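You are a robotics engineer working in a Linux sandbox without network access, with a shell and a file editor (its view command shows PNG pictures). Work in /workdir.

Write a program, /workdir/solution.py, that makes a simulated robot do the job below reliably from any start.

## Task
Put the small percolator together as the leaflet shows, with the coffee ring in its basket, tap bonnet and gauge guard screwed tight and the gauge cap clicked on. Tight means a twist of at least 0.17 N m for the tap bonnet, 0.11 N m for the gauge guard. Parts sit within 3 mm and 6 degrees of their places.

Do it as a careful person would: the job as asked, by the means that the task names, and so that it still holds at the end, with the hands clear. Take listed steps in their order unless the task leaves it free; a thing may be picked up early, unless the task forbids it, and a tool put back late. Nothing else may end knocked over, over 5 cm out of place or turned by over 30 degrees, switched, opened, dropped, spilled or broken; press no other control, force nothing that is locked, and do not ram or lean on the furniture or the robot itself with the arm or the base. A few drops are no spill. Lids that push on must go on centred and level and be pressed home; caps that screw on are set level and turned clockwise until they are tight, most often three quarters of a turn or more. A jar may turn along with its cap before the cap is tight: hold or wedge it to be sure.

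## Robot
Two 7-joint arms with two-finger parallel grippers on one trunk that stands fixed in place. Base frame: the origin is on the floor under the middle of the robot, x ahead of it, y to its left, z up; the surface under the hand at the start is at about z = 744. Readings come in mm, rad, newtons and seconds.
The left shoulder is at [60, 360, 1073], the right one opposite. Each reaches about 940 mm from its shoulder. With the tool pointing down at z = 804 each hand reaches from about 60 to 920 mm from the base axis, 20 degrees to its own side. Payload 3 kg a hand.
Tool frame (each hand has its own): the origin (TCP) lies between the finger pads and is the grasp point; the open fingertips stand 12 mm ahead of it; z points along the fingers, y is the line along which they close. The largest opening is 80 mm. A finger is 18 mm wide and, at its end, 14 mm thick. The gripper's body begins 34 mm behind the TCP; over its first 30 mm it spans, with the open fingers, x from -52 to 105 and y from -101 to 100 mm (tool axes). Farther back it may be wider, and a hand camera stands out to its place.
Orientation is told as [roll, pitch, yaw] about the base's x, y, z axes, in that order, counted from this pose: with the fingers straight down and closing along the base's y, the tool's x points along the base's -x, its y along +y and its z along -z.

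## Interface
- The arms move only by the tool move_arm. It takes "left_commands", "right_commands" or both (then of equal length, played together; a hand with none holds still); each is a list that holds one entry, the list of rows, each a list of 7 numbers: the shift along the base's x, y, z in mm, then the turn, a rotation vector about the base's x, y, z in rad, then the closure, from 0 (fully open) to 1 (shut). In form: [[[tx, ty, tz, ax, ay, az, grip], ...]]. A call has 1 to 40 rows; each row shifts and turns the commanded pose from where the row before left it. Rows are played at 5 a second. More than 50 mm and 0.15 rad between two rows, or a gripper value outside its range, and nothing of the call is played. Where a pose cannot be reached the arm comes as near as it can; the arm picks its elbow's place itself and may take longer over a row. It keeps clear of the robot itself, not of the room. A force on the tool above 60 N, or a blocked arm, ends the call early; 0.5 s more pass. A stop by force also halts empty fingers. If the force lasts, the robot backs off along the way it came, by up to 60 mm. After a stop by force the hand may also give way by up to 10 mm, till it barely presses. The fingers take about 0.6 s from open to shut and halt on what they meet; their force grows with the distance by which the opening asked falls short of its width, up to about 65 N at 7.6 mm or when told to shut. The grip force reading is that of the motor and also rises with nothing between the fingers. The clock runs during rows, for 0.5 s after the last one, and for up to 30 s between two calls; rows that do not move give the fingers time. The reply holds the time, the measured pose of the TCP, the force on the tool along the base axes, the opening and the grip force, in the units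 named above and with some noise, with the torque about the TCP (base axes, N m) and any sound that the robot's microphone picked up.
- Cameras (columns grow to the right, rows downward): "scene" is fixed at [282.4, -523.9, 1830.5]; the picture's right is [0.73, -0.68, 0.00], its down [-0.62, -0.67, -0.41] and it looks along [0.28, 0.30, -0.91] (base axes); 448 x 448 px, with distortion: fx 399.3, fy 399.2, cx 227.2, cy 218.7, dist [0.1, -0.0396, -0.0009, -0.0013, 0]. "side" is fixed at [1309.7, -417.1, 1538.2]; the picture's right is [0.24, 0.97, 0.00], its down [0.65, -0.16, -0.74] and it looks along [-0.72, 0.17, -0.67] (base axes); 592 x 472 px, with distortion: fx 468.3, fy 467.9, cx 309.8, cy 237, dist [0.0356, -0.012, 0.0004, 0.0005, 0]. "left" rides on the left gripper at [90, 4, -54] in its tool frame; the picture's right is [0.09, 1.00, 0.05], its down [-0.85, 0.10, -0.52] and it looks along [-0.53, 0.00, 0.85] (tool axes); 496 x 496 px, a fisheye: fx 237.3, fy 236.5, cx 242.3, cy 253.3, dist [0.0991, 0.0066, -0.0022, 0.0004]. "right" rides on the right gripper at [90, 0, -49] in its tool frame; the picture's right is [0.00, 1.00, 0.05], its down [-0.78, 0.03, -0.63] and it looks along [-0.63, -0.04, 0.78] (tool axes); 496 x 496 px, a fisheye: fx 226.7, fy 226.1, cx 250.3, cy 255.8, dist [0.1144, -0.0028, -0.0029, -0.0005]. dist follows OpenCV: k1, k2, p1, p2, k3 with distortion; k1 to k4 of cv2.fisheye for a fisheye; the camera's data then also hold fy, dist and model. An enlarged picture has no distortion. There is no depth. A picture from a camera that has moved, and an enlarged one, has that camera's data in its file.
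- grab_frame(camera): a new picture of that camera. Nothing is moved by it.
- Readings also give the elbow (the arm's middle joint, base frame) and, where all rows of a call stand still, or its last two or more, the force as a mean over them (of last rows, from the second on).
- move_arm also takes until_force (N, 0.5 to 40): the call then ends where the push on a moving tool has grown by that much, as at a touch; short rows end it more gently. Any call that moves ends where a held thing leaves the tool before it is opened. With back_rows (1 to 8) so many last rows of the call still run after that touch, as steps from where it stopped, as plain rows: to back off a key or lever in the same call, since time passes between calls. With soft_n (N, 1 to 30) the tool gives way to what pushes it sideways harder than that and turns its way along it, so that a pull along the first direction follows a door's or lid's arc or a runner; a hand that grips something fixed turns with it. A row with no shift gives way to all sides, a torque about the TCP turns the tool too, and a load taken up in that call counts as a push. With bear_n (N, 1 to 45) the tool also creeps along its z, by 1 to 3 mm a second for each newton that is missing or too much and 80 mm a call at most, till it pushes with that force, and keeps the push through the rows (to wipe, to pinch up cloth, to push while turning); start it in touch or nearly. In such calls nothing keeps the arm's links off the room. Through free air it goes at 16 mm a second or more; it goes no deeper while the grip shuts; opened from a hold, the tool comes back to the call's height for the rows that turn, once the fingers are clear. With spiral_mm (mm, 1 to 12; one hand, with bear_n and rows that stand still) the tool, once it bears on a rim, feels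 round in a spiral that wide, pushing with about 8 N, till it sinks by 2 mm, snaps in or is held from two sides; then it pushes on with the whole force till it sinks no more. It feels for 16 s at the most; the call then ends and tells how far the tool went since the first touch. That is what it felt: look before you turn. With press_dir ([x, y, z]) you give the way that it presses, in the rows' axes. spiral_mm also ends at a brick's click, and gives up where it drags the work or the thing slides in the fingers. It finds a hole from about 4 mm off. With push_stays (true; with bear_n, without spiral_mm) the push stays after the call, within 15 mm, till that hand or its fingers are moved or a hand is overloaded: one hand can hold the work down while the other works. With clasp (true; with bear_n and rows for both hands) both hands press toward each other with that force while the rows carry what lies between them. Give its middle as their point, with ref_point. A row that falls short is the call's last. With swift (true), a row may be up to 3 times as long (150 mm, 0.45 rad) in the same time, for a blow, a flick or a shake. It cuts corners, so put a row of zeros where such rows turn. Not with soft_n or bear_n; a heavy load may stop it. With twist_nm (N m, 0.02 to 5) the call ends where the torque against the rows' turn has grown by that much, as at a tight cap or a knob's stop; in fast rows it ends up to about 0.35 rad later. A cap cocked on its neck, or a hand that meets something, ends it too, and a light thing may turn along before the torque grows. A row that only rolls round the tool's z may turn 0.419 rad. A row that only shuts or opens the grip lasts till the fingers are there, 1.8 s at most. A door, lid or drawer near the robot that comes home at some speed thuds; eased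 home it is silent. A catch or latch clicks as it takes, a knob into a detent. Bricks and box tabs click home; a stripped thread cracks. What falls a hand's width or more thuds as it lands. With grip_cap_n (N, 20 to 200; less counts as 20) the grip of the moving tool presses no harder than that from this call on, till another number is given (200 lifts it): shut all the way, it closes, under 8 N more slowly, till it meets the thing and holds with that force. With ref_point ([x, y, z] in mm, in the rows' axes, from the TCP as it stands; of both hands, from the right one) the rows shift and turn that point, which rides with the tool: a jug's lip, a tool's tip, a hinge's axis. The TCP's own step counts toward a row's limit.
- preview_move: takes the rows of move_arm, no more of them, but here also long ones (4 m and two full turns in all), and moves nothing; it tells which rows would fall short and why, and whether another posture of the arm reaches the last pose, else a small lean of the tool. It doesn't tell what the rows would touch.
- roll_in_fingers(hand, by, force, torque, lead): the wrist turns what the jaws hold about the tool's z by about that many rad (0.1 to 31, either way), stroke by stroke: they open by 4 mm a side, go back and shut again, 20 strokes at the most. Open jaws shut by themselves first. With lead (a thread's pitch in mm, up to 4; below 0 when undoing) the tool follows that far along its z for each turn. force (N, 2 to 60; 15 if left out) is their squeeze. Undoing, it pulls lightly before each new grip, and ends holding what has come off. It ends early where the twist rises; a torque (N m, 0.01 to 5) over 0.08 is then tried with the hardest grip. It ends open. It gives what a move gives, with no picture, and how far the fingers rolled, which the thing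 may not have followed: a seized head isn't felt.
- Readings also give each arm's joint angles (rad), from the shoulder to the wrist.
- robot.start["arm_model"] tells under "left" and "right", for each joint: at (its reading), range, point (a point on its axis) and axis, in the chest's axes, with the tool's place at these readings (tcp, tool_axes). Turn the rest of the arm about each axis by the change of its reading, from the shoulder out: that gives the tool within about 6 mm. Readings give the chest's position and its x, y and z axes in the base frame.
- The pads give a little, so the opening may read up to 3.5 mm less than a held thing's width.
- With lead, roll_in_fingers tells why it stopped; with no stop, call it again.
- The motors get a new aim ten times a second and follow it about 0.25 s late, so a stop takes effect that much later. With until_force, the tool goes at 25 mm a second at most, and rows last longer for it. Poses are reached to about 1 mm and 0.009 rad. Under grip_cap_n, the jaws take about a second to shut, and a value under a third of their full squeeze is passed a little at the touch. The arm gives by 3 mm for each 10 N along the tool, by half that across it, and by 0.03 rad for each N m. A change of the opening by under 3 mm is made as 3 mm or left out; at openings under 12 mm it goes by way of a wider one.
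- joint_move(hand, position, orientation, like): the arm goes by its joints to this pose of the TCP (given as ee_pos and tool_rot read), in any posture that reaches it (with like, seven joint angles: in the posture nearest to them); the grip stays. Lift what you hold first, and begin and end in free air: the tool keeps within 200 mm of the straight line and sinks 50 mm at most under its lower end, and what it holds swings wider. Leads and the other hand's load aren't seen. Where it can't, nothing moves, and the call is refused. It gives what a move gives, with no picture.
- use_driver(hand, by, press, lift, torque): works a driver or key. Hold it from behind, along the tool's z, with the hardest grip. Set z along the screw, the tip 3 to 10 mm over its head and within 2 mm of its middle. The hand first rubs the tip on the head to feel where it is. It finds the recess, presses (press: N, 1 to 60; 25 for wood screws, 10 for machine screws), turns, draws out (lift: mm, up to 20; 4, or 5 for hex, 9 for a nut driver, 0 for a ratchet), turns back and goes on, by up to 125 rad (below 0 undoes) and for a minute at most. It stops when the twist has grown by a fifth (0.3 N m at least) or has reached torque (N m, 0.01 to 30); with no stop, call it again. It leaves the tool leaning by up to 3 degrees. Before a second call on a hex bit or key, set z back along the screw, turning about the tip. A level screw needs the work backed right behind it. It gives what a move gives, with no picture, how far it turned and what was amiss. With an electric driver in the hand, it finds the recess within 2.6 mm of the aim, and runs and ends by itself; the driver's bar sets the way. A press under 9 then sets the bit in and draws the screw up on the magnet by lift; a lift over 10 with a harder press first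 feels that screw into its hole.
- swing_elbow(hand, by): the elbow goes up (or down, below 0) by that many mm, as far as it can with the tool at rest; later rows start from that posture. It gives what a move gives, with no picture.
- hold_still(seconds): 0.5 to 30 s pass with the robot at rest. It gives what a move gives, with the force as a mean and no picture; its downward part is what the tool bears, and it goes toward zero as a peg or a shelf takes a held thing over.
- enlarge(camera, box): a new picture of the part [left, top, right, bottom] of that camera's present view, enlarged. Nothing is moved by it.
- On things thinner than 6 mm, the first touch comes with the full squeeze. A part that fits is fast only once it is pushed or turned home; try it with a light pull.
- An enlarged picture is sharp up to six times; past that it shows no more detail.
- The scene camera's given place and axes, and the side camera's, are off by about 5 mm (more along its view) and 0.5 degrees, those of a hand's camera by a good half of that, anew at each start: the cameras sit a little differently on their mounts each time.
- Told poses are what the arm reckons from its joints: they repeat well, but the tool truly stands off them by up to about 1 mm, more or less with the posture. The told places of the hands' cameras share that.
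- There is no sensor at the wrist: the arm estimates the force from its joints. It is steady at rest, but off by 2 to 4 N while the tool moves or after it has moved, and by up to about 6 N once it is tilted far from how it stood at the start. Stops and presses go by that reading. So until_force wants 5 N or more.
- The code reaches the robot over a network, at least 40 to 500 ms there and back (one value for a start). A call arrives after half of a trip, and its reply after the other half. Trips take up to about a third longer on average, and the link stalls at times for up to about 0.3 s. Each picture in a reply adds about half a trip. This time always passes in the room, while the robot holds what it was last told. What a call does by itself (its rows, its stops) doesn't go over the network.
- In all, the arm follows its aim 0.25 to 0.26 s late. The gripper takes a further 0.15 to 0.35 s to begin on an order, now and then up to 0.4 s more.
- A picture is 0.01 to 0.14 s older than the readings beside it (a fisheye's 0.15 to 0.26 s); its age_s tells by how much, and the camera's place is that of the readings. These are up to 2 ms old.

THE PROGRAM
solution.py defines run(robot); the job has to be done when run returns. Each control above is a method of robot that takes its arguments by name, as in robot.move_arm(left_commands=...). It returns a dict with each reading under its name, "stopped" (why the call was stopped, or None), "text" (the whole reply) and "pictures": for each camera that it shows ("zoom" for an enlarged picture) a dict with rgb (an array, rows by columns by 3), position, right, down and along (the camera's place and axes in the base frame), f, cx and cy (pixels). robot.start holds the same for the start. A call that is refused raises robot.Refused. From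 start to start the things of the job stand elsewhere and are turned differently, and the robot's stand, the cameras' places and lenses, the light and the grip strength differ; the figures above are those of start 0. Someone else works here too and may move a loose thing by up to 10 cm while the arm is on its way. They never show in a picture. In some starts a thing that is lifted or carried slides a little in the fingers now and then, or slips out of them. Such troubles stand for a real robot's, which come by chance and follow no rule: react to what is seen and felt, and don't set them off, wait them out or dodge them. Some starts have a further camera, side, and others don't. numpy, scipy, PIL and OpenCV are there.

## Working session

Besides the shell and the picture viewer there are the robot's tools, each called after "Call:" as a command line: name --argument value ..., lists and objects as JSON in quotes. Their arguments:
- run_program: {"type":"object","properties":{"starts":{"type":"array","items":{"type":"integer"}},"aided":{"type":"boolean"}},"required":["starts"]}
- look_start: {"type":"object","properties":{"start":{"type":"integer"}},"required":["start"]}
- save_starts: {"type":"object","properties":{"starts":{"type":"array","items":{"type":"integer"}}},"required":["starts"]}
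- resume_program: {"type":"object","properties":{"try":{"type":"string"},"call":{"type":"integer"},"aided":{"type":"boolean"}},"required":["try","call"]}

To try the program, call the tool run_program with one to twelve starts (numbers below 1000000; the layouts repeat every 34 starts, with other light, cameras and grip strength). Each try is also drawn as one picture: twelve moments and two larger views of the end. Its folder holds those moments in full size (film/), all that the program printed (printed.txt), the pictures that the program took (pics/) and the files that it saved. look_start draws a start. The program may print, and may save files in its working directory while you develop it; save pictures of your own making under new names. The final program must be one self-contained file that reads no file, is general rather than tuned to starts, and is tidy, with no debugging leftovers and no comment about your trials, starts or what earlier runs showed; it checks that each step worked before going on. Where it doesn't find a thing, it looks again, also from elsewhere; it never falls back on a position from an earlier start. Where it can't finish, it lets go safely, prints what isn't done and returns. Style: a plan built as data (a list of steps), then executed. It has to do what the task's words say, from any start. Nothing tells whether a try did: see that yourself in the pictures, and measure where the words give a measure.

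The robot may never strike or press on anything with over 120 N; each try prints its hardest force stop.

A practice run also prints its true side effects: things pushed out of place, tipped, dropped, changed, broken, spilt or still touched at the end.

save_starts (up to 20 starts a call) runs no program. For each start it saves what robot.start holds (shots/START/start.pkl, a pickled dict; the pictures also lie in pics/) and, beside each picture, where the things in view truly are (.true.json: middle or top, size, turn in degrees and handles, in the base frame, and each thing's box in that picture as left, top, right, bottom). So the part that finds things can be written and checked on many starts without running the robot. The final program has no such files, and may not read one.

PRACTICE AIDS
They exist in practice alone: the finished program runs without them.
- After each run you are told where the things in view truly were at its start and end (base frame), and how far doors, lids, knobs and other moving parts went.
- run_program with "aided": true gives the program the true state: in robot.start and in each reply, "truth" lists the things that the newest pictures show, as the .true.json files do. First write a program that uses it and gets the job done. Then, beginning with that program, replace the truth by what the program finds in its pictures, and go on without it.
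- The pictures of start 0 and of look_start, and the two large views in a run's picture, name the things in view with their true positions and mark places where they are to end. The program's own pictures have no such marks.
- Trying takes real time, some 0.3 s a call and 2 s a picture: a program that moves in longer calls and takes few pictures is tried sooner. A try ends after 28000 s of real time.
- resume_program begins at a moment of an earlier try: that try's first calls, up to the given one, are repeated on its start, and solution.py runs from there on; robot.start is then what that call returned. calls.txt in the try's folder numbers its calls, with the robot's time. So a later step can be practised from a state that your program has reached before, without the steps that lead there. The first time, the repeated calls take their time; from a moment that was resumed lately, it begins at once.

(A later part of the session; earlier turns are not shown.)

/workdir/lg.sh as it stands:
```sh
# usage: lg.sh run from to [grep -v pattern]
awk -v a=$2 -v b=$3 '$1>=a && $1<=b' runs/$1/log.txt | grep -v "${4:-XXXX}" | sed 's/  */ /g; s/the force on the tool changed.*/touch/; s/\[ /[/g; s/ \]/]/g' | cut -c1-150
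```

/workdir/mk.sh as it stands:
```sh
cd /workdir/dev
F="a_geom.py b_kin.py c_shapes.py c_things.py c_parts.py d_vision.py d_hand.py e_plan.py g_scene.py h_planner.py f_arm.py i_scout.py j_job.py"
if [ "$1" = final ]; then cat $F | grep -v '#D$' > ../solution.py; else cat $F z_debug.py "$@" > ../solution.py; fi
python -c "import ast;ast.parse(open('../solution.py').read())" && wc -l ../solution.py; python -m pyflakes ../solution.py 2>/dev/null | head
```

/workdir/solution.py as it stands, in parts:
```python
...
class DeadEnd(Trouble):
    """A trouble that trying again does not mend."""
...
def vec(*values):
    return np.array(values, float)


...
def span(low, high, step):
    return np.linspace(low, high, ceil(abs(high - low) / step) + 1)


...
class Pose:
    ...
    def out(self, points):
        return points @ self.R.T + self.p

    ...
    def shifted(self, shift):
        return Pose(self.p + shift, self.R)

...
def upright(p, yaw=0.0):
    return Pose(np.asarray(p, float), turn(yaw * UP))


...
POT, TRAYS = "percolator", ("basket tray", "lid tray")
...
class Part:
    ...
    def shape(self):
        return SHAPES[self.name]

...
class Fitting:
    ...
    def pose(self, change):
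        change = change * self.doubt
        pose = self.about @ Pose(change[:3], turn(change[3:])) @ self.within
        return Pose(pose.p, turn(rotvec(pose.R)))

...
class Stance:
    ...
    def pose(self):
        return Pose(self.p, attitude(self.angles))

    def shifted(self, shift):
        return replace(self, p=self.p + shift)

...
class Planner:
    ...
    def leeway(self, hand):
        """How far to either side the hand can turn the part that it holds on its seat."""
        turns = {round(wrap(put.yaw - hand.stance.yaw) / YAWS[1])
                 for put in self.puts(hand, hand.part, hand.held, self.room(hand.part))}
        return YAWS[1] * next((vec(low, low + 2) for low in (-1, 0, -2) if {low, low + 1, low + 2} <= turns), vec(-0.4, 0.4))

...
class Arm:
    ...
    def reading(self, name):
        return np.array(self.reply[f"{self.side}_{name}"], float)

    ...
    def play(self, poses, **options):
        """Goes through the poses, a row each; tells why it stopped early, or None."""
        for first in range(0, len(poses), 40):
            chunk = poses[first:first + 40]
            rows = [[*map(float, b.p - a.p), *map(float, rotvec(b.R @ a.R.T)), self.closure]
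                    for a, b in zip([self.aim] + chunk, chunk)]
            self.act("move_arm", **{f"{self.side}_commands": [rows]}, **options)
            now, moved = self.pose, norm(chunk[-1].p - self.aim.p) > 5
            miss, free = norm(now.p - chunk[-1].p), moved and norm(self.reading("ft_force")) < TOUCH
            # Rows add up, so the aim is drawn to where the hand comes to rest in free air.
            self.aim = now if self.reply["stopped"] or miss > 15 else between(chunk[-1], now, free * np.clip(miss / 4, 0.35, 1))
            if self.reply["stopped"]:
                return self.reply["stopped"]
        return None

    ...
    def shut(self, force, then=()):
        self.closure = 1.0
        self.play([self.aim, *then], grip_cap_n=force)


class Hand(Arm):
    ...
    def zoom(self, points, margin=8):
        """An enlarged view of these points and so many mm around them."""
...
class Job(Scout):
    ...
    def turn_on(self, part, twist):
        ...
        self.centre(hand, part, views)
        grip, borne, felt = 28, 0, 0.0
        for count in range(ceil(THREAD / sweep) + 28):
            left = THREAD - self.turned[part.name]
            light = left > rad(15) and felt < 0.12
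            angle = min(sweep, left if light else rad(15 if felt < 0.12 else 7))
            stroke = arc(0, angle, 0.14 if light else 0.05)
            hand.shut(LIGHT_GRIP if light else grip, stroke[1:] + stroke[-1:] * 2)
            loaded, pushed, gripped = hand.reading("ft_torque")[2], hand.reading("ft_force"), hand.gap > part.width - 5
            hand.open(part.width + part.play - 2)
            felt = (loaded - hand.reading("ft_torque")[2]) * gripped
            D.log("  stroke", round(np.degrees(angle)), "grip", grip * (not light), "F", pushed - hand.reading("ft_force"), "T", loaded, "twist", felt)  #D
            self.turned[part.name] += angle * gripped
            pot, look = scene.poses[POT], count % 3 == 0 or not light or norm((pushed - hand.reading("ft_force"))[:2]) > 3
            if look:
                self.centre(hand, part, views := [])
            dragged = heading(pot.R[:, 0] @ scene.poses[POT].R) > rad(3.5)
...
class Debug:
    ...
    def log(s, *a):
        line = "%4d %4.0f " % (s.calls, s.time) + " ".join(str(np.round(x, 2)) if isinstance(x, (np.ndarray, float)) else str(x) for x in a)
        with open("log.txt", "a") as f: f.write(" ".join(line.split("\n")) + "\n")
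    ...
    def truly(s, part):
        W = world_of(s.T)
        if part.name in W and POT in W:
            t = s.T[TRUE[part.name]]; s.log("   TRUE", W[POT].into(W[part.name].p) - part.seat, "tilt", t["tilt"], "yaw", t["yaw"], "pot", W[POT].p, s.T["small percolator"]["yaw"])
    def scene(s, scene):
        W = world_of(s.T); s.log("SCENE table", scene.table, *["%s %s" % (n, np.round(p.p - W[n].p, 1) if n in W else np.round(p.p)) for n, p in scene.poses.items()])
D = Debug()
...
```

```bash
cd /workdir && cat rs.py dev/xr.py ed.py; cat dev/e_plan.py dev/b_kin.py
```

```text
# usage: rs.py run action part [count] -> builds a solution that resumes at that step
import sys,pickle,base64,os
S=pickle.load(open(f'runs/{sys.argv[1]}/states.pkl','rb')); key=[k for k in S if k[0]==sys.argv[2] and sys.argv[3] in k[-1]][0]
n=int(sys.argv[4]) if len(sys.argv)>4 else 20
open('dev/xr.py','w').write(f'''
import base64
STATE = pickle.loads(base64.b64decode({base64.b64encode(pickle.dumps(S[key]))!r}))
PLAN = PLAN[[step[:2] for step in PLAN].index({key!r}) - {os.environ.get('BACK',0)}:][:{n}]
def _init(self, robot):
    D.calls, st, table, poses, seated, hands = STATE
    for pic in st["pictures"].values(): pic["rgb"] = np.zeros((496, 496, 3), np.uint8)
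    robot.start = {{**st, **hands[0][4], **hands[1][4]}}
    Scout.__init__(self, robot); self.turned = dict.fromkeys(PARTS, 0.0)
    self.scene.table, self.scene.poses, self.scene.seated = table, {{k: Pose(*v) for k, v in poses.items()}}, seated
    for h, (b, m, a, c, r) in zip(self.hands, hands): h.bracket, h.mount, h.aim, h.closure = Pose(*b), Pose(*m), Pose(*a), c
Job.__init__ = _init
''')
os.system('sh mk.sh xr.py'); print('call',S[key][0])

import base64
STATE = pickle.loads(base64.b64decode(b'gASVxx0AAAAAAAAoTSYBfZQojA5jaGVzdCBwb3NpdGlvbpRdlChHP7mZmZmZmZpHgAAAAAAAAABHQJDDmZmZmZpljApjaGVzdCBheGVzlF2UKF2UKEc/8AAAAAAAAEcAAAAAAAAAAEcAAAAAAAAAAGVdlChHAAAAAAAAAABHP/AAAAAAAABHAAAAAAAAAABlXZQoRwAAAAAAAAAARwAAAAAAAAAARz/wAAAAAAAAZWWMCWFybV9tb2RlbJR9lCiMBGxlZnSUfZQojAJhdJRdlChHP6SNOuaF23dHv9BDgIhQm/pHP7qs2eg+QltHQAG5wOvt+kRHP5zGPxQSBbxHP/LefqX4TK1HP8CwSrYGt6pljAVyYW5nZZRdlChdlChHwAbmEoOQQtlHQAbmEoOQQtllXZQoR7/7pWV/tpmFRz/7pWV/tpmFZV2UKEfABuYSg5BC2UdABuYSg5BC2WVdlChHP7rO7g88s+VHQAhLgn+hoM9lXZQoR8AG5hKDkELZR0AG5hKDkELZZV2UKEe/4m5Dqnm7rkdACP49HMEA52VdlChHwA0ukk8ifQNHQACdkrf+CK9lZYwFcG9pbnSUXZQoXZQoR0BOAAAAAAAAR0B2gAAAAAAARwAAAAAAAAAAZV2UKEdATgAAAAAAAEdAdoAAAAAAAEcAAAAAAAAAAGVdlChHwDNmZmZmZmZHQHazMzMzMzNHQHMeZmZmZmZlXZQoR0BNzMzMzMzNR0B19mZmZmZmR0B0aAAAAAAAZV2UKEdAe6gAAAAAAEdAcrAAAAAAAEdAcAAAAAAAAGVdlChHQHuoAAAAAABHQHKwAAAAAABHQHAAAAAAAABlXZQoR0CAjZmZmZmaR0Bx+ZmZmZmaR0BioAAAAAAAZWWMBGF4aXOUXZQoXZQoRwAAAAAAAAAARwAAAAAAAAAAR7/wAAAAAAAAZV2UKEc/pIf8uSOinEc/7/lyR0U470cAAAAAAAAAAGVdlChHP9ATqSowVTJHv4SvTw2ETQFHv+75CWu5jH5lXZQoRz/B+KCQLeANRz/vrHEMspXqRz+aufVZs9B9ZV2UKEe/7VMmF8G9pUc/vrHEMspXqEc/2HKwIMSbpmVdlChHP8CdSVGCqZNHP++6XjU/fO5HPyo24uscQy1lXZQoRz9AYk3S8an8R78qNuLrHEMtRz/wAAAAAAAAZWWMBnNsaWRlc5RdlCiJiYmJiYmJZYwDdGNwlF2UKEdAgIzMzMzMzUdAcfmZmZmZmkdASIAAAAAAAGWMCXRvb2xfYXhlc5RdlChdlChHv/AAAAAAAABHvyo24uscQy1HP0BiTdLxqfxlXZQoR78qNuLrHEMtRz/wAAAAAAAARz8qNuLrHEMtZV2UKEe/QGJN0vGp/Ec/Kjbi6xxDLUe/8AAAAAAAAGVldYwFcmlnaHSUfZQoaAxdlChHP83B55Z8rqdHP71mJ3xFy7xHP7Td1uBMBZJHP/+RFI/Z/TdHv4bgTAWSEDhHP/Dd69kBjnVHP9RXKbKA8SxlaA5dlChdlChHwAbmEoOQQtlHQAbmEoOQQtllXZQoR7/7pWV/tpmFRz/7pWV/tpmFZV2UKEfABuYSg5BC2UdABuYSg5BC2WVdlChHP7rO7g88s+VHQAhLgn+hoM9lXZQoR8AG5hKDkELZR0AG5hKDkELZZV2UKEe/4m5Dqnm7rkdACP49HMEA52VdlChHwA0ukk8ifQNHQACdkrf+CK9lZWgXXZQoXZQoR0BOAAAAAAAAR8B2gAAAAAAARwAAAAAAAAAAZV2UKEdATgAAAAAAAEfAdoAAAAAAAEcAAAAAAAAAAGVdlChHQFfMzMzMzM1HwHX7MzMzMzNHQHOeZmZmZmZlXZQoR0BlpmZmZmZmR8B0ZMzMzM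zNR0BzCAAAAAAAZV2UKEdAgImZmZmZmkfAajZmZmZmZkdAZ1MzMzMzM2VdlChHQICJmZmZmZpHwGo2ZmZmZmZHQGdTMzMzMzNlXZQoR0CDJmZmZmZmR8BmxmZmZmZmR0BT5mZmZmZmZWVoIF2UKF2UKEcAAAAAAAAAAEcAAAAAAAAAAEc/8AAAAAAAAGVdlChHv819v0h/y5JHP+8jopx3mmtHAAAAAAAAAABlXZQoRz+8i0OVgQYlRz+bCJoCdSVGRz/vye7L+xW1ZV2UKEe/07sv7FbV0Ec/7nA6+36RAEc/gwvg3tKIzmVdlChHP+ps9B8hLXdHP9Fwo9cKPXFHv9+aa1Cw8nxlXZQoR7/UEgW8AaNuRz/uYx+KCQLeR786NuLrHEMtZV2UKEc/Ojbi6xxDLUe/M6kqMFUyYUe/8AAAAAAAAGVlaCldlCiJiYmJiYmJZWgrXZQoR0CDJzMzMzMzR8BmxmZmZmZmR8A0ZmZmZmZmZWgtXZQoXZQoR7/wAAAAAAAAR79TqSowVTJhR786NuLrHEMtZV2UKEe/U6kqMFUyYUc/8AAAAAAAAEe/M6kqMFUyYWVdlChHPzo24uscQy1HvzOpKjBVMmFHv/AAAAAAAABlZXV1jAhwaWN0dXJlc5R9lCiMBGxlZnSUfZQojAhwb3NpdGlvbpSMFm51bXB5Ll9jb3JlLm11bHRpYXJyYXmUjAxfcmVjb25zdHJ1Y3SUk5SMBW51bXB5lIwHbmRhcnJheZSTlEsAhZRDAWKUh5RSlChLAUsDhZRoW4wFZHR5cGWUk5SMAmY4lImIh5RSlChLA4wBPJROTk5K/////0r/////SwB0lGKJQxgzMzMzM4N7QGZmZmZmHnJAMzMzMzNPkkCUdJRijAVyaWdodJRoWmhdSwCFlGhfh5RSlChLAUsDhZRoZ4lDGFpkO99PjYe/WvW52or97z8noImw4emVP5R0lGKMBGRvd26UaFpoXUsAhZRoX4eUUpQoSwFLA4WUaGeJQxhJnYAmwobrPy9uowG8BVK/UrgehetR4D+UdJRijAVhbG9uZ5RoWmhdSwCFlGhfh5RSlChLAUsDhZRoZ4lDGHBfB84ZUeA/B/AWSFD8mD/BOSNKe4Prv5R0lGKMAWaUR0BvmZmZmZmajAJjeJRHQG7gAAAAAACMAmN5lEdAb7MzMzMzM4wCZnmUR0BvgAAAAAAAjARkaXN0lGhaaF1LAIWUaF+HlFKUKEsBSwSFlGhniUMgryXkg57Nuj8JG55eKcuAPy1DHOviNiq/LUMc6+I2Kj+UdJRijAVtb2RlbJSMB2Zpc2hleWWUjAVhZ2Vfc5RHP81wo9cKPXF1jAVyaWdodJR9lCiMCHBvc2l0aW9ulGhaaF1LAIWUaF+HlFKUKEsBSwOFlGhniUMYzczMzMyEgEDNzMzMzFxnwGZmZmZmRJFAlHSUYowFcmlnaHSUaFpoXUsAhZRoX4eUUpQoSwFLA4WUaGeJQxjhC5OpglG5P7n8h/Tb1+8/FYxK6gQ0YT+UdJRijARkb3dulGhaaF1LAIWUaF+HlFKUKEsBSwOFlGhniUMYmG4Sg8DK6T9m9+Rhoda0vxb7y+7Jw+I/lHSUYowFYWxvbmeUaFpoXUsAhZRoX4eUUpQoSwFLA4WUaGeJQxg9m1Wfq63iP96Th4Va06y/zqrP1Vbs6b+UdJRiaIFHQGy2ZmZmZmaMAmN4lEdAb5AAAAAAAIwCY3mUR0BvUAAAAAAAjAJmeZRHQGygAAAAAACMBGRpc3SUaFpoXUsAhZRoX4eUUpQoSwFLBIWUaGeJQyBPHhZqTfO+Py1DHOviNko/L26jAbwFUr8vbqMBvAVSP5R0lGKMBW1vZGVslIwHZmlzaGV5ZZSMBWFnZV9zlEc/zztkWhysCHV1dWhYjAZzY2FsYXKUk5RoZIwCZjiUiYiHlFKUKEsDaGhOTk5K/////0r/////SwB0lGJDCCwt7bdi04ZAlIaUUpR9lCiMCnBlcmNvbGF0b3KUaFpoXUsAhZRoX4eUUpQoSwFLA4WUaGeJQxix6duM0TmDQGirIWDp913A1jQ3uQnYhkCUdJRiaFpoXUsAhZRoX4eUUpQoSwFLA0sDhpRoZ4lDSMvFLdJleua/z14315bG5r8AAAAAAAAAAM9eN9eWxuY/y8Ut0mV65r8AAAAAAAAAAAAAAAAAAAAAAAAAAAAAAAAAAAAAAADwP5R0lGKGlIwLYmFza2V0IHRyYXmUaFpoXUsAhZRoX4eUUpQoSwFLA4WUaGeJQxh4zuRl1IyDQMee5STqKmNALC3tt2LThkCUdJRiaFpoXUsAhZRoX4eUUpQoSwFLA0sDhpRoZ4lDSBTmfIBo/u8/P/CwkoMvlD8AAAAAAAAAAD/wsJ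KDL5S/FOZ8gGj+7z8AAAAAAAAAgAAAAAAAAACAAAAAAAAAAAAAAAAAAADwP5R0lGKGlIwIbGlkIHRyYXmUaFpoXUsAhZRoX4eUUpQoSwFLA4WUaGeJQxgidHrvxf+AQB1gZ5IVR3rALC3tt2LThkCUdJRiaFpoXUsAhZRoX4eUUpQoSwFLA0sDhpRoZ4lDSA0H9YjnX+0/neVlSjNj2T8AAAAAAAAAAJ3lZUozY9m/DQf1iOdf7T8AAAAAAAAAgAAAAAAAAACAAAAAAAAAAAABAAAAAADwP5R0lGKGlIwHbGVhZmxldJRoWmhdSwCFlGhfh5RSlChLAUsDhZRoZ4lDGHyUXu+M5YpAgEyNo+G0XEAsLe23YtOGQJR0lGJoWmhdSwCFlGhfh5RSlChLAUsDSwOGlGhniUNIfhcEWKbT7D/AmCG5Q8nbPwAAAAAAAAAAwJghuUPJ279+FwRYptPsPwAAAAAAAACAAAAAAAAAAIAAAAAAAAAAAAAAAAAAAPA/lHSUYoaUjAZib25uZXSUaFpoXUsAhZRoX4eUUpQoSwFLA4WUaGeJQxiXpn9Ot4SAQMmfHvw4EG5AjE+8pMb0hkCUdJRiaFpoXUsAhZRoX4eUUpQoSwFLA0sDhpRoZ4lDSKpjJqwl7uE/nmFuJDyB6j8AAAAAAAAAAJ5hbiQ8geq/qmMmrCXu4T8AAAAAAAAAgAAAAAAAAACAAAAAAAAAAAAAAAAAAADwP5R0lGKGlIwKdGFwIHNwcmluZ5RoWmhdSwCFlGhfh5RSlChLAUsDhZRoZ4lDGAsNh+bxYIdAjpLi79YEYEBW+kbDSO+GQJR0lGJoWmhdSwCFlGhfh5RSlChLAUsDSwOGlGhniUNIMrSlUBui7r+JItjvLoHSPwAAAAAAAAAAiSLY7y6B0r8ytKVQG6LuvwAAAAAAAAAAAAAAAAAAAAAAAAAAAAAAAAAAAAAAAPA/lHSUYoaUjApzaWdodCB0dWJllGhaaF1LAIWUaF+HlFKUKEsBSwOFlGhniUMYZTGGrdklg0Cjgne5SWB2wIJyxa4f94ZAlHSUYmhaaF1LAIWUaF+HlFKUKEsBSwNLA4aUaGeJQ0gAAAAAAADwPwAAAAAAAAAAAAAAAAAAAAAAAAAAAAAAAAAAAAAAAPA/AAAAAAAAAAAAAAAAAAAAAAAAAAAAAAAAAAAAAAAA8D+UdJRihpSMC2dhdWdlIGd1YXJklGhaaF1LAIWUaF+HlFKUKEsBSwOFlGhniUMYpL38IUYchUBGtTWyoQx3wPipX0PW84ZAlHSUYmhaaF1LAIWUaF+HlFKUKEsBSwNLA4aUaGeJQ0gAAAAAAADwPwAAAAAAAAAAAAAAAAAAAAAAAAAAAAAAAAAAAAAAAPA/AAAAAAAAAAAAAAAAAAAAAAAAAAAAAAAAAAAAAAAA8D+UdJRihpSMCWdhdWdlIGNhcJRoWmhdSwCFlGhfh5RSlChLAUsDhZRoZ4lDGBb01wjs9XlAggNnwd2he8BdfoNMde6GQJR0lGJoWmhdSwCFlGhfh5RSlChLAUsDSwOGlGhniUNIAAAAAAAA8D8AAAAAAAAAAAAAAAAAAAAAAAAAAAAAAAAAAAAAAADwPwAAAAAAAAAAAAAAAAAAAAAAAAAAAAAAAAAAAAAAAPA/lHSUYoaUjAlwdW1wIHN0ZW2UaFpoXUsAhZRoX4eUUpQoSwFLA4WUaGeJQxicNNOUWzaDQHDLjAzSQV7AKSowYq7FiECUdJRiaFpoXUsAhZRoX4eUUpQoSwFLA0sDhpRoZ4lDSFjT7Cgveua/OeqjImTG5r+72einxUKBPxmpe2ynxuY/6rvBtlJ65r+EvTO0HFtUP5mpTVmQoHQ/AIYg+TUlfD8b413ls//vP5R0lGKGlIwLc3RlbSBzcHJpbmeUaFpoXUsAhZRoX4eUUpQoSwFLA4WUaGeJQxhFrMrzMDiDQPBNVqXn6l3Am8r1nfz5ikCUdJRiaFpoXUsAhZRoX4eUUpQoSwFLA0sDhpRoZ4lDSB71sAg2nuM/pt1m7upH6T8ZI9fXxkNnPwuhspbdR+m/1HHfrkOe4z/6aAv7SRVqv5DsoDhHb3G/Br/Y8M0cM7/4a6jp7P/vP5R0lGKGlIwGYmFza2V0lGhaaF1LAIWUaF+HlFKUKEsBSwOFlGhniUMYWmnVUo5Ag0DlCoO/SQ5ewDXEu4CuhotAlHSUYmhaaF1LAIWUaF+HlFKUKEsBSwNLA4aUaGeJQ0i4Ya2sbHrmvwMfjY+Pxua/X2x8hkxkQz9JLtnijsbmP/6lUjFteua/yvfqjrg/Rr+vD4QkAnVNPw3y8UdZOg2/6G08Jv//7z+UdJRihpSMC2NvZmZlZSByaW5nlGhaaF1LAIWUaF+HlFKUKEsBSw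OFlGhniUMY304rIX89g0D7KjCITYJewLHveNaSh4tAlHSUYmhaaF1LAIWUaF+HlFKUKEsBSwNLA4aUaGeJQ0hbXGzMZHrmvzd73KiVxua/oaSoiAX6Uz+FUVPolsbmP1F5ar5leua/kVK0lkzkFD+uVUKvxTRKP0JCuKVVRU4/jH06b/7/7z+UdJRihpSMDnNwcmVhZGVyIHBsYXRllGhaaF1LAIWUaF+HlFKUKEsBSwOFlGhniUMYLWNIMKQ+g0DFaAqQ6AtewDXLeCpb1oxAlHSUYmhaaF1LAIWUaF+HlFKUKEsBSwNLA4aUaGeJQ0jjeqmKNHrmv3or2XB+xua/JWs8vdvWfD9ufKnWhcbmP5J2Rj1ueua/xbS6T2jmY789YHqQ+VZ7P/3PQW/bEms/Glt51MX/7z+UdJRihpSMA2xpZJRoWmhdSwCFlGhfh5RSlChLAUsDhZRoZ4lDGN4eRgGLOoNAV4eHPEr8XcDXcKbHv6mNQJR0lGJoWmhdSwCFlGhfh5RSlChLAUsDSwOGlGhniUNI6aGizWV65r+9eavblsbmv2244vFt5OK+OOlKqJHG5j9Vm4i9YHrmv+UOjEN0jWU/guHaKIzIXr9Z+lYHeyxePyao7L34/+8/lHSUYoaUjAhzZWF0IGN1cJRoWmhdSwCFlGhfh5RSlChLAUsDhZRoZ4lDGJiJt+/LXIBA0V9j3u27OsDecvriTCKJQJR0lGJoWmhdSwCFlGhfh5RSlChLAUsDSwOGlGhniUNIDSE8AmN65r/eExCPmMbmv7i78KGrwku/FNvY2YrG5j/PIPZ+Xnrmv3MqB/SLlm0/jAYGUyDvab+ilWr1SbBfP1u5gpHx/+8/lHSUYoaUdV2UKGpCAQAAalABAABqXgEAAGpsAQAAanoBAABqiAEAAGqWAQAAZV2UKChoWmhdSwCFlGhfh5RSlChLAUsDhZRoZ4lDGAQAAAAAYFZAAGZmZmZmAkAgMzMzM/NIwJR0lGJoWmhdSwCFlGhfh5RSlChLAUsDSwOGlGhniUNIyB5ItQSNhz8WvTWrZ4brv3u0Nq0ZUeC/0tiOpZH97z9ATkB/0GZRv8BA4Vrj65g/CDezgKz9lb+1i4RCJ1LgvyVywLs2hOs/lHSUYoaUaFpoXUsAhZRoX4eUUpQoSwFLA4WUaGeJQxgAukSA0dn8PwBK064BEglAABc8tWuPBMCUdJRiaFpoXUsAhZRoX4eUUpQoSwFLA0sDhpRoZ4lDSFXwQ7ny/+8/MSylAgncUD8lF2w6Xedrv+H2B1t8/FC/wq7Dd/n/7z/7/Cm+W5liv3V7hT9x4ms/vpZF87ugYj8VCM1t7v/vP5R0lGKGlGhaaF1LAIWUaF+HlFKUKEsBSwOFlGhniUMYYuvtAQFJgEDatULG6r44wNTBIBGYZItAlHSUYmhaaF1LAIWUaF+HlFKUKEsBSwNLA4aUaGeJQ0jwrO8Ar/7jv0b0TJyUp+Y/pQL8+6AR1T9r4Hd6SP7jPwQ2NtudmeY/01jcHcpO1b9LrpH9A/fdv9JbVOdYPWO/1TINYJpG7L+UdJRihpRHP+mZmZmZmZp9lCiMB3N0b3BwZWSUTowLbGVmdF9lZV9wb3OUXZQoR0CARzMzMzMzR8A45mZmZmZmR0CLbAAAAAAAZYwNbGVmdF90b29sX3JvdJRdlChHv3R64UeuFHtHv98KPXCj1wpHv+keuFHrhR9ljA1sZWZ0X2Z0X2ZvcmNllF2UKEe/2ZmZmZmZmkcAAAAAAAAAAEdAAZmZmZmZmmWMDmxlZnRfZnRfdG9ycXVllF2UKEc/yFHrhR64Uke/zCj1wo9cKUe/rrhR64UeuGWMD2xlZnRfZmluZ2VyX2dhcJRHQC9mZmZmZmaMEGxlZnRfZ3Jhc3BfZm9yY2WURwAAAAAAAAAAjBFsZWZ0X2pvaW50IGFuZ2xlc5RdlChHP+ZFocrAgxJHP9iTdLxqfvpHP7WBBiTdLxtHQAJmZmZmZmZHP+NkWhysCDFHv5++dsi0OVhHv+QYk3S8an9ljApsZWZ0X2VsYm93lF2UKEdAaaMzMzMzM0dAbMAAAAAAAEdAlNuZmZmZmmWMLmxlZnQgam9pbnRzIGFsbG93IGEgdHVybiBhYm91dCB0aGUgdG9vbCdzIHogb2aUXZQoR0ASJul41P30R8AJItDlYEGJZXV0lChoWmhdSwCFlGhfh5RSlChLAUsDhZRoZ4lDGICVnCvHE1VAIEASir65EcDAzMzMzExKwJR0lGJoWmhdSwCFlGhfh5RSlChLAUsDSwOGlGhniUNI+FfqDFXVub/woFz7AMnpv3UEb69mrOK/VHNjLSrW7z99xjYqFD61v+58KqD9a62/AGGu+c9YYb/3G7wLfsPivy9+KZ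zj6+k/lHSUYoaUaFpoXUsAhZRoX4eUUpQoSwFLA4WUaGeJQxgAjpuYqm/SPwAATbVQ88w/ABZzXqaFE0CUdJRiaFpoXUsAhZRoX4eUUpQoSwFLA0sDhpRoZ4lDSFRMIeX9/+8/YDAy+iwzV791KP/LI3sJv7f4ExrEMlc/sprS5Pn/7z+EtcLjBgJgv6lkGMWA7go/TKpU5OABYD9y61n++//vP5R0lGKGlGhaaF1LAIWUaF+HlFKUKEsBSwOFlGhniUMYcTYbgPg7dECDjJy4xKeEwM567PAJpZBAlHSUYmhaaF1LAIWUaF+HlFKUKEsBSwNLA4aUaGeJQ0jnCjHIbRflv2flEhuuEOg/+KYV33s5cL+QFDjJqhDoP4y4qfaCF+U/e4dcI9rdYT9SNYngfmlxPw0ntyPpQFm/mKBVj+r/77+UdJRihpRHP9+FHrhR64R9lCiMB3N0b3BwZWSUTowMcmlnaHRfZWVfcG9zlF2UKEdAdDMzMzMzM0fAhK2ZmZmZmkdAkKQAAAAAAGWMDnJpZ2h0X3Rvb2xfcm90lF2UKEe/cGJN0vGp/Ec/hocrAgxJuke/60vGp++dsmWMDnJpZ2h0X2Z0X2ZvcmNllF2UKEc/4AAAAAAAAEe/uZmZmZmZmkc/uZmZmZmZmmWMD3JpZ2h0X2Z0X3RvcnF1ZZRdlChHAAAAAAAAAABHP6mZmZmZmZpHv7HrhR64UexljBByaWdodF9maW5nZXJfZ2FwlEdARCZmZmZmZowRcmlnaHRfZ3Jhc3BfZm9yY2WURwAAAAAAAAAAjBJyaWdodF9qb2ludCBhbmdsZXOUXZQoR7/XztkWhysCR7/fCj1wo9cKR7/cvGp++dsjR0AEN0vGp++eR7/Nsi0OVgQZRz/xR64UeuFIRz/I1P3ztkWiZYwLcmlnaHRfZWxib3eUXZQoR8A9AAAAAAAAR8B2wAAAAAAAR0CVq5mZmZmaZYwvcmlnaHQgam9pbnRzIGFsbG93IGEgdHVybiBhYm91dCB0aGUgdG9vbCdzIHogb2aUXZQoR0AAwIMSbpeNR8ASJul41P30ZXV0lGV0lC4='))
PLAN = PLAN[[step[:2] for step in PLAN].index(('fit', 'tap spring')) - 1:][:1]
def _init(self, robot):
    D.calls, st, table, poses, seated, hands = STATE
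    for pic in st["pictures"].values(): pic["rgb"] = np.zeros((496, 496, 3), np.uint8)
    robot.start = {**st, **hands[0][4], **hands[1][4]}
    Scout.__init__(self, robot); self.turned = dict.fromkeys(PARTS, 0.0)
    self.scene.table, self.scene.poses, self.scene.seated = table, {k: Pose(*v) for k, v in poses.items()}, seated
    for h, (b, m, a, c, r) in zip(self.hands, hands): h.bracket, h.mount, h.aim, h.closure = Pose(*b), Pose(*m), Pose(*a), c
Job.__init__ = _init
def sub(f,a,b):
    f='/workdir/dev/'+f+'.py'
    s=open(f).read(); assert s.count(a)==1,(f,a,s.count(a)); open(f,'w').write(s.replace(a,b))
# ---------------------------------------------------------------- planning

WIDEST = 80.0
EMPTY = 1.5     # shut fingers that are nearer to each other hold nothing
PAD = 3.5       # the pads' middle lies this far ahead of the TCP
RELEASE = 8.0   # the fingers open by this much to let go
HOVER = 8.0     # a part is lined up this far over what it goes onto
CLEAR = 185.0   # this far over the table the hand clears all loose parts
HIGH = 335.0    # and this far it clears everything
HAND = np.concatenate([
    box_points((-21, -101, -60), (21, 101, -34), 14), box_points((-29, -101, -105), (29, 101, -70), 18),
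    box_points((-52, -17, -82), (-30, 17, -44), 13), box_points((30, -26, -92), (107, 26, -46), 15),
    (46 * level(span(0, 2 * pi, 0.3)) + span(-230, -110, 20)[:, None, None] * UP).reshape(-1, 3),
    box_points((-25, -88, -160), (25, 88, -125), 25)])
YAWS, FINE_YAWS = np.arange(24) * pi / 12, np.arange(72) * pi / 36
TILTS = np.radians([-54, -48, -42, -36, -29, -22, -15, -8, 0, 8, 15, 22, 28])


def finger_points(inner, outer):
    """The room that both fingers take at openings between inner and outer."""
    one = np.concatenate([
        box_points((-9, inner / 2 + 3, -5), (9, outer / 2 + 14, 12), 4.5),
        box_points((-10, inner / 2 + 12, -34), (10, outer / 2 + 25, -16), 7)])
    return np.r_[one, one * vec(1, -1, 1)]


class Relief:
    """How high things stand over the table, as a map."""

    CELL, CORNER, SIZE = 2.0, vec(-100, -1000), (700, 1000)

    def __init__(self, table, clouds):
        points = np.concatenate([np.zeros((1, 3)), *clouds])
        self.maps = {0: np.full(self.SIZE, table, np.float32)}
        np.maximum.at(self.maps[0], self.cells(points), points[:, 2].astype(np.float32))

    def cells(self, points):
        index = np.rint((points[..., :2] - self.CORNER) / self.CELL).astype(int)
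        return index[..., 0].clip(0, self.SIZE[0] - 1), index[..., 1].clip(0, self.SIZE[1] - 1)

    def lack(self, points, aside, above):
        """By how much each set of points must rise to keep these distances."""
        if aside not in self.maps:
            size = 2 * ceil(aside / self.CELL) + 1
            disc = cv2.getStructuringElement(cv2.MORPH_ELLIPSE, (size, size))
            self.maps[aside] = cv2.dilate(self.maps[0], disc)
        return np.max(self.maps[aside][self.cells(points)] + above - points[..., 2], -1)


@dataclass(frozen=True)
class Stance:
    """A pose of one hand, and how awkward it is."""
    p: np.ndarray
    yaw: float
    roll: float = 0.0
    tilt: float = 0.0
    cost: float = 0.0

    @property
    def angles(self):
        return vec(self.yaw, self.roll, self.tilt)

    @cached_property
    def pose(self):
        return Pose(self.p, attitude(self.angles))

    def shifted(self, shift):
        return replace(self, p=self.p + shift)

    def distance(self, other):
        return norm(self.p - other.p) + 100 * norm(wrap(self.angles - other.angles))


def stance_of(pose):
    return Stance(pose.p, *Rotation.from_matrix(pose.R @ TOOL_DOWN).as_euler("ZXY") * (1, 1, -1))


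def righting(held):
    """The hand's roll and tilt at which a part held like this is upright."""
    x, y, z = held.axis
    return np.arcsin(y), atan2(-x, -z)


def load_of(part, held):
    return np.r_[finger_points(part.width, part.width), held.out(part.shape.cloud[::7])]


def carried(points, p, R):
    return p[:, None] + points @ R.transpose(0, 2, 1)


def rate(chain, relief, p, angles, fingers, rise, top, margin=5):
    """The stances that can be had at most `rise` above p and left upward to `top`, best first."""
    R = attitude(angles)
    hand, tips = carried(HAND, p, R), carried(fingers, p, R)
    lack = np.maximum(relief.lack(hand, margin, 3.5), relief.lack(tips, 2, 1.2)).clip(0)
    keep = (lack <= rise) & (norm(p - chain.shoulder) < 1050)
    if not keep.any():
        return []
    cramped = ((relief.lack(hand, 14, 9) > lack).astype(float) + (relief.lack(hand, 9, 5) > lack)
               + 4 * (relief.lack(hand, 5, 3) > lack) + 1.5 * (relief.lack(tips, 5, 0) > lack + 3))[keep]
    p, angles, lack = (p + lack[:, None] * UP)[keep], angles[keep], lack[keep]
    angles[:, 0] = chain.unwrap(p, angles[:, 0])
    q, slack = chain.posture(p, angles)
    high = np.c_[p[:, :2], np.maximum(p[:, 2] + 30, np.broadcast_to(top, keep.shape)[keep])]
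    slack = np.minimum(slack, chain.posture(high, angles)[1] + 0.04)
    arm = chain.underside(q)
    fine = (slack > 0.016 * margin) & (relief.lack(arm, 2 * margin + 4, margin) <= 0)
    across = (0.3 - p[:, 1] / chain.shoulder[1]).clip(0)
    cost = (cramped + (relief.lack(arm, 30, 30) > 0) + (norm(angles[:, 1:] * (2, 1)) / rad(20)) ** 2
            + 4 * lack / (rise + 2) + 2 * (1 - slack / 0.4).clip(0) ** 2
            + 0.03 * q[:, 6] ** 2 + 0.5 * q[:, 4] ** 2 + 2 * across ** 2)
    return [Stance(p[i], *angles[i], cost[i]) for i in np.argsort(cost) if fine[i]]


def arch(heights):
    """The lowest profile without dips that lies over all these heights."""
    n = np.arange(len(heights))
    i, j, k = n[:, None, None], n[None, :, None], n[None, None, :]
    chord = heights[i] + (heights[j] - heights[i]) * (k - i) / np.maximum(j - i, 1)
    return np.where((i <= k) & (k <= j), chord, -np.inf).max((0, 1))


def route(chain, relief, start, goal, load):
    """Stances that lead up from start, over everything and down to goal, or None."""
    first, last = (replace(end, yaw=chain.unwrap(end.p, end.yaw)).angles for end in (start, goal))
    count = 2 + int(max(norm(goal.p - start.p) / 32, norm(last - first) / 0.12))
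    share, angles = np.linspace(0, 1, count), np.linspace(first, last, count)
    R, points = attitude(angles), np.r_[HAND, load]
    for margin, pull in ((26, 0), (26, 70), (26, -70), (14, 0), (14, 70), (14, 140), (9, 40)):
        p = np.linspace(start.p, goal.p, count)
        p -= (pull * np.sin(pi * share))[:, None] * level(heading(p - chain.shoulder))
        lack = np.maximum(relief.lack(carried(points, p, R), margin, margin), 0)
        p[:, 2] += np.maximum.reduce([np.r_[0, lack[:-1]], lack, np.r_[lack[1:], 0]])
        for _ in range(3):
            p[:, 2] = arch(p[:, 2])
            q, slack = chain.posture(p, angles)
            lack = relief.lack(chain.underside(q), margin, margin).clip(0)
            p[:, 2] += 1.5 * lack
            if slack.min() < 0.02 or not lack.any():
                break
        if slack.min() >= 0.02 and not lack.any():
            return [Stance(place, *turned) for place, turned in zip(p, angles)] + [goal]
    return None


# ---------------------------------------------------------------- kinematics

class Chain:
    """One arm's joints; all methods work on many postures at once."""

    def __init__(self, start, side):
        model, axes = start["arm_model"][side], np.array(start["chest axes"])
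        chest = Pose(np.array(start["chest position"]), axes.T)
        self.at = np.array(model["at"])
        self.low, self.high = np.array(model["range"]).T
        self.points = chest.out(np.array(model["point"]))
        self.axes = unit(np.array(model["axis"]) @ axes)
        tool_axes = Rotation.from_matrix(np.array(model["tool_axes"]).T).as_matrix()
        self.tool = chest @ Pose(np.array(model["tcp"]), tool_axes)
        self.shoulder = self.points[0]
        self.sense = np.sign(self.axes[0, 2])

    def forward(self, q):
        """The tool's place and axes, and each joint's point and axis."""
        R, shift = np.tile(np.eye(3), (len(q), 1, 1)), np.zeros((len(q), 3))
        points, axes = [], []
        for point, axis, angle in zip(self.points, self.axes, (q - self.at).T):
            points.append(R @ point + shift)
            axes.append(R @ axis)
            K = np.cross(np.eye(3), axis)
            R = R @ (np.eye(3) + np.multiply.outer(np.sin(angle), K)
                     + np.multiply.outer(1 - np.cos(angle), K @ K))
            shift = points[-1] - R @ point
        return R @ self.tool.p + shift, R @ self.tool.R, np.stack(points, 1), np.stack(axes, 1)

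    def solve(self, p, R, q, rounds, straighten=0.0):
        """Postures for the poses, by least steps from q, and by how many mm each misses."""
        for _ in range(rounds):
            at, axes_now, points, axes = self.forward(q)
            error = np.c_[(p - at) / 300, rotvec(R @ axes_now.transpose(0, 2, 1))]
            miss = 300 * norm(error)
            error *= np.minimum(1, 120 / (miss + 1e-9))[:, None]
            Jt = np.concatenate([np.cross(axes, at[:, None] - points) / 300, axes], 2)
            J = Jt.transpose(0, 2, 1)
            pull = -straighten * q * (np.arange(7) == 2)
            step = np.linalg.solve(J @ Jt + 2e-3 * np.eye(6), (error - apply(J, pull))[..., None])
            q = np.clip(q + pull + (Jt @ step)[..., 0], self.low, self.high)
        return q, miss

    def unwrap(self, p, yaw):
        """The yaw among its equals that the last joint can take at p."""
        middle = heading(p - self.shoulder) - self.sense * (self.low[6] + self.high[6]) / 2
        return middle + wrap(yaw - middle)

    def posture(self, p, angles):
        """Postures with the elbow up for these poses, and the least room left to a limit."""
        bearing = heading(p - self.shoulder)
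        q = np.tile(vec(0, 0.4, 0, 1.9, 0, 0.9, 0), (len(p), 1))
        q[:, 0], q[:, 6] = self.sense * bearing, self.sense * (bearing - self.unwrap(p, angles[:, 0]))
        q, miss = self.solve(p, attitude(angles), q, 22, straighten=0.5)
        return q, np.where(miss < 2, self.slack(q), -1.0)

    def slack(self, q):
        stretched = q[:, 3] - 0.6
        return np.minimum(np.minimum(q - self.low, self.high - q).min(1), stretched)

    def underside(self, q):
        """The low points of balls that fill the wrist, the forearm and the elbow."""
        _, _, points, axes = self.forward(q)
        wrist, across = points[:, 5], axes[:, 5]
        back = axes[:, 4] * np.sign(np.sum(axes[:, 4] * (points[:, 3] - wrist), 1))[:, None]
        balls = [(points[:, 3], 70)] + [(wrist + along * back + aside * across, radius) for along, aside, radius in (
            (0, 0, 55), (0, 75, 52), (0, -75, 52), (75, 80, 38), (75, -80, 38), (140, 60, 40),
            (140, -60, 40), (220, 0, 60), (300, 0, 62), (380, 0, 62))]
        rim = np.r_[[-UP], 0.8 * level(np.arange(6) * pi / 3) - 0.6 * UP]
        return np.concatenate([centre[:, None] + radius * rim for centre, radius in balls], 1)
```

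```bash
cd /workdir && cat > dev/x1.py <<'EOF'

def twist_in(self, hand):
    part, foot, (low, high) = hand.part, (hand.pose @ hand.held).p, self.planner.leeway(hand)
    within = hand.aim.shifted(-foot)
    D.log("leeway", low, high, "aim-pose", hand.aim.p - hand.pose.p)
    hand.shut(65)
    yaw = 0
    for k in range(24):
        now = (hand.pose @ hand.held).p
        goal = (high, low)[k % 2]
        hand.play([upright(vec(*foot[:2], now[2] - 5), a) @ within for a in span(yaw, goal, 0.135)[1:]])
        yaw = goal
        D.log("  X", k, "z", (hand.pose @ hand.held).p[2] - self.scene.poses[POT].p[2], "F", hand.reading("ft_force"), "T", hand.reading("ft_torque"), "gap", hand.gap)
        if k < 4 or k > 21 or k in (10, 11):
            hand.zoom((hand.pose @ hand.held).out(part.shape.cloud), 20); D.truly(part)
    raise DeadEnd("x")
Job.twist_in = twist_in
Job.withdraw = lambda self: None
EOF
cat > rs.sh <<'EOF'
# usage: rs.sh run action part count extra.py
python3 rs.py "$1" "$2" "$3" $4; [ -n "$5" ] && cat dev/$5 >> solution.py; true
EOF
sh rs.sh 042_start97 fit "seat cup" 1 x1.py
```

```text
2160 ../solution.py
call 235
```

Call:
resume_program --try "042_start97" --call 235 --aided true

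```text
start 97: the program ran to its end; ended at 491 s after 53 calls; force stops 0; side effects: pc seat is still touched; picture: runs/043_start97/film.png
truly, at the start (base frame, mm): pump stem middle [800.0, -126.0, 823.0], turned 124.0 degrees; stem spring middle [715.0, -186.0, 756.0], turned 3.0 degrees; coffee basket middle [785.0, -4.0, 772.0], turned 70.0 degrees; coffee filter ring middle [473.0, -596.0, 757.0], turned -122.0 degrees; spreader plate middle [633.0, -85.0, 756.0], turned -111.0 degrees; percolator lid middle [599.0, -680.0, 771.0], turned 119.0 degrees; tap seat cup middle [671.0, 48.0, 767.0], turned -138.0 degrees; tap spring middle [602.0, 0.0, 755.0], turned 131.0 degrees; sight tube middle [560.0, -561.0, 811.0], turned -34.0 degrees; tap bonnet middle [628.0, 59.0, 764.0], turned -54.0 degrees; gauge guard middle [670.0, -553.0, 810.0], turned -95.0 degrees; gauge cap middle [420.0, -764.0, 760.0], turned 63.0 degrees; basket tray middle [703.0, -59.0, 750.0], turned -100.0 degrees; small percolator middle [637.0, -356.0, 856.0], turned -111.0 degrees
truly, at the end (base frame, mm): pump stem middle [663.0, -366.0, 881.0], turned 124.0 degrees; stem spring middle [663.0, -366.0, 885.0], turned -27.0 degrees; coffee basket middle [663.0, -365.0, 917.0], turned 70.0 degrees; coffee filter ring middle [663.0, -364.0, 905.0], turned -120.0 degrees; spreader plate middle [663.0, -365.0, 944.0], turned -110.0 degrees; percolator lid middle [663.0, -365.0, 984.0], turned 119.0 degrees; tap seat cup middle [543.0, -321.0, 842.0], turned 166.0 degrees; tap spring middle [603.0, 0.0, 755.0], turned 131.0 degrees; sight tube middle [560.0, -561.0, 811.0], turned -34.0 degrees; tap bonnet middle [628.0, 59.0, 764.0], turned -54.0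 degrees; gauge guard middle [670.0, -553.0, 810.0], turned -95.0 degrees; gauge cap middle [420.0, -764.0, 760.0], turned 63.0 degrees; small percolator middle [637.0, -355.0, 856.0], turned -111.0 degrees; basket tray middle [703.0, -59.0, 750.0], turned -100.0 degrees; lid tray middle [544.0, -661.0, 756.0], turned -92.0 degrees
Stopped: x. Not done: fit seat cup
```

```bash
cd /workdir && sh lg.sh 043_start97 254 300 | cut -c9-120
```

```text
 > move_arm stopped in row 13 (right hand): touch
 lowered to 92.98 floor 71.5 off [0.31 -0.36] F [0.1 2.4 2.6]
 held seat cup m 0.65 s 0.93 d [-0. -0. 0.] lean 0.3 err [-1.5 0.1 0.1] #11
 TRUE [0.32 0.79 93.] tilt 0 yaw 176.0 pot [663.61 -366.21 744.] -111.0
 leeway -0.26 0.26 aim-pose [0. 0. 0.]
 X 0 z 90.2 F [0.2 2.7 8.9] T [-0.23 -0.12 -0.11] gap 3.6
 TRUE [-0.25 -0.5 91.] tilt 1 yaw -169.0 pot [663.61 -366.21 744.] -111.0
 X 1 z 88.1 F [1.7 1.4 6.2] T [-0.23 0.15 -0.12] gap 3.6
 TRUE [-0.61 0.44 88.] tilt 1 yaw 161.0 pot [663.61 -366.21 744.] -111.0
 X 2 z 87.3 F [-3. 2.4 10.] T [-0.41 -0.2 -0.3] gap 3.6
 TRUE [-0.25 -0.5 88.] tilt 1 yaw 171.0 pot [663.61 -366.21 744.] -111.0
 X 3 z 86.7 F [-0.2 0.5 13.4] T [-0.17 -0.23 0.08] gap 3.6
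 TRUE [-0.61 0.44 87.] tilt 0 yaw 167.0 pot [663.61 -366.21 744.] -111.0
 X 4 z 86.5 F [1.3 2.8 10.] T [-0.25 -0.02 -0.26] gap 3.2
 X 5 z 86.0 F [-0.3 0.8 12.4] T [-0.18 -0.09 -0.02] gap 3.6
 X 6 z 85.8 F [1.3 2.7 11.8] T [-0.04 -0.01 -0.39] gap 3.2
 X 7 z 85.1 F [0.8 1.8 12.2] T [-0.27 -0.31 -0.15] gap 3.6
 X 8 z 85.0 F [1.1 2.1 11.3] T [-0.1 -0.19 -0.18] gap 3.6
 X 9 z 84.6 F [-1.3 0.8 12.5] T [-0.25 -0.26 -0.09] gap 3.6
 X 10 z 84.2 F [1.7 3.9 12.8] T [-0.26 0.08 -0.43] gap 3.6
 TRUE [-0.25 -0.5 85.] tilt 5 yaw 175.0 pot [663.61 -366.21 744.] -111.0
 X 11 z 83.5 F [1.7 1.1 12.2] T [-0.28 -0.13 -0.14] gap 3.6
 TRUE [-0.97 1.37 85.] tilt 7 yaw 171.0 pot [663.61 -365.21 743.] -111.0
 X 12 z 83.31 F [4.5 4.6 11.4] T [-0.39 -0.08 -0.59] gap 3.6
 X 13 z 83.5 F [0.7 1.4 14.3] T [-0.11 -0.19 -0.18] gap 3.6
 X 14 z 83.1 F [-1.2 5.1 7.8] T [-0.41 -0.25 -0.56] gap 3.6
 X 15 z 82.7 F [-0.4 2.7 11.5] T [-0.24 -0.52 -0.22] gap 3.2
 X 16 z 82.6 F [-0.9 -0.4 10.3] T [-0.06 -0.1 -0.21] gap 3.6
 X 17 z 82.4 F [-1.1 4.9 11.9] T [-0.46 -0.23 -0.21] gap 3.2
 X 18 z 81.9 F [-2.2 -0.2 13.7] T [-0.01 0.05 -0.27] gap 3.6
 X 19 z 81.2 F [1.6 2. 10.2] T [-0.04 -0.05 -0.04] gap 3.2
 X 20 z 80.7 F [3.5 2.9 8.9] T [-0.3 -0.19 -0.19] gap 3.6
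 X 21 z 79.8 F [2.6 -1.1 10.5] T [-0.43 -0.19 0.05] gap 3.2
 X 22 z 78.9 F [3.6 2.1 4.6] T [-0.05 -0.2 -0.36] gap 3.6
 TRUE [-2.48 -0.28 80.] tilt 20 yaw 175.0 pot [663.61 -365.21 744.] -111.0
 X 23 z 77.91 F [5.4 -0.5 9.3] T [-0.55 -0.08 -0.06] gap 3.2
 TRUE [-2.26 1.94 79.] tilt 21 yaw 166.0 pot [663.61 -365.21 744.] -111.0
 END
```

```bash
cd /workdir && sh mk.sh; cat t7.py t9.py; head -c 1500 lib.py; grep -n "^def \|^class " dev/a_geom.py
```

```text
2148 ../solution.py
from lib import *
from types import SimpleNamespace as NS
for n in map(int,sys.argv[1:]):
    S=load(f'shots/{n}/start.pkl'); W=world(n); z=W[POT].p[2]
    sc=Scene(z); sc.poses=W
    H={h:NS(chain=Chain(S,h),aim=toolpose(S,h),side=h,offset=lambda s:99,bracket=Pose(vec(90,0,-50)),part=None) for h in('left','right')}
    P=Planner(list(H.values()),sc); t0=time.time(); o=[]
    for s in PARTS.values():
        txt=s.name.split()[-1][:4]+' '
        if any(k in s.name for k in os.environ.get('ONLY',' ,a,e,i').split(',')):
          try:
            for k in range(3):
                m=P.move(s)
                if not m: raise Trouble
                then=m.put.pose@m.take.pose.inverse()@W[s.name]
                txt+='%s%d%s/%.1f'%(m.hand.side[0]+("~%d~"%np.degrees(m.take.roll) if m.take.roll else ""),round(np.degrees(m.take.tilt)),'>%d'%np.degrees(m.put.tilt) if W[s.name].lean>.3 else '',m.take.cost+m.put.cost)
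                if m.direct:
                    if then.p[2]-z-s.rest>3: txt+='/%d'%(then.p[2]-z-s.rest)
                    break
                W[s.name]=then; txt+=' RELAY '
          except Trouble: txt+='NONE'
        W[s.name]=sc.seat(s,s.home); sc.seated.append(s.name)
        if s.thread and 'ONLY' not in os.environ:
            h,st,a=P.sweep(s); txt+=' [%s%d %d]'%(h.side[0],np.degrees(st.tilt),np.degrees(a)+.5)
        o+=[txt] if len(txt)>5 else []
        if s.name==os.environ.get("UPTO"): break
    print(n,*o,'%.0fs'%(time.time()-t0),flush=True)
from dbg import *
from types import SimpleNamespace as NS
def state(d,*step):
    calls,st,table,poses,seated,hands=load(f'runs/{d}/states.pkl')[step]
    sc=Scene(table); sc.poses={k:Pose(*v) for k,v in poses.items()}; sc.seated=seated
    H=[NS(chain=Chain(st,h),aim=Pose(*x[2]),side=h,offset=lambda s:99,bracket=Pose(*x[0]),part=None) for h,x in zip(('left','right'),hands)]
    return sc,H,Planner(H,sc)
if __name__=='__main__':
    sc,H,PL=state('040_start22','fit','tap spring'); s=PARTS['tap spring']
    for m in PL.options(s,sc.poses[s.name],True):
        print(m.hand.side,np.degrees(m.take.angles),m.take.cost,[(round(np.degrees(p.yaw)),round(p.cost,1),round((p.pose@m.held).p[2]-sc.table-90,1)) for p in PL.puts(m.hand,s,m.held,PL.room(s))])
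    m=next(PL.options(s,sc.poses[s.name],True))
    for k in range(8):
        held=m.held@Pose(RANDOM.normal(0,.4,3),turn(RANDOM.normal(0,.006,3)))
        ps=PL.puts(m.hand,s,held,PL.room(s))
        print([(round(np.degrees(p.yaw)),round(p.cost,1),round((p.pose@held).p[2]-sc.table-90,1),m.hand.chain.posture(p.p[None],p.angles[None])[1]) for p in ps])
import pickle,glob,time,sys,json,os
from mont import mont
from tr import truth
for f in os.environ.get('PARTS','a_geom b_kin c_shapes c_things c_parts d_vision d_hand e_plan g_scene h_planner').split():
    exec(compile(open(f'dev/{f}.py').read(),f'dev/{f}.py','exec'))
class _D:
    def __getattr__(s,n): return lambda *a,**k: None
D=_D()
np.set_printoptions(suppress=True,precision=2,linewidth=200)
def load(f): return pickle.load(open(f,'rb'))
TRUE = {"pump stem": "pump stem", "stem spring": "stem spring", "basket": "coffee basket", "coffee ring": "coffee filter ring",
        "spreader plate": "spreader plate", "lid": "percolator lid", "seat cup": "tap seat cup", "tap spring": "tap spring",
        "bonnet": "tap bonnet", "gauge guard": "gauge guard", "sight tube": "sight tube", "gauge cap": "gauge cap"}
def world_of(T):
    if isinstance(T,list): T={t['name']:t for t in T}
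    W = {}
    for n, m in TRUE.items():
        if m in T:
            t = T[m]
            R = turn(rad(t["yaw"]) * UP) @ turn(vec(0, rad(t["tilt"]), 0))
            W[n] = Pose(vec(*t["centre"]) - R[:, 2] * t["size"][2] / 2, R)
    if "small percolator" in T:
        t = T["small percolator"]; a = rad(t["yaw"])
        W["percolator"] = upright((t["centre"][0] - 28.5 * sin(a), t["centre"][1] + 28.5 * cos(a), t["foot_top_z"][0]), a - pi / 2)
    for n in ("basket tray", "lid tray"):
        if n in T:
            W[n] = upright((*T[n]["centre"][:2], T[n]["foot_top_z"][0]), rad(T[n]["yaw"]+90))
    if "pe21:class Trouble(Exception):
25:class PotGone(Trouble):
29:class DeadEnd(Trouble):
39:def vec(*values):
43:def norm(v):
47:def unit(v):
51:def wrap(angle):
55:def heading(v):
59:def level(angle):
64:def turn(rotvec):
69:def rotvec(matrix):
73:def apply(matrix, v):
77:def attitude(angles):
82:def lattice(*axes):
86:def span(low, high, step):
90:def box_points(low, high, step):
97:class Pose:
125:def between(start, goal, share):
129:def line(start, goal, step):
135:def fallen(pose):
139:def upright(p, yaw=0.0):
```

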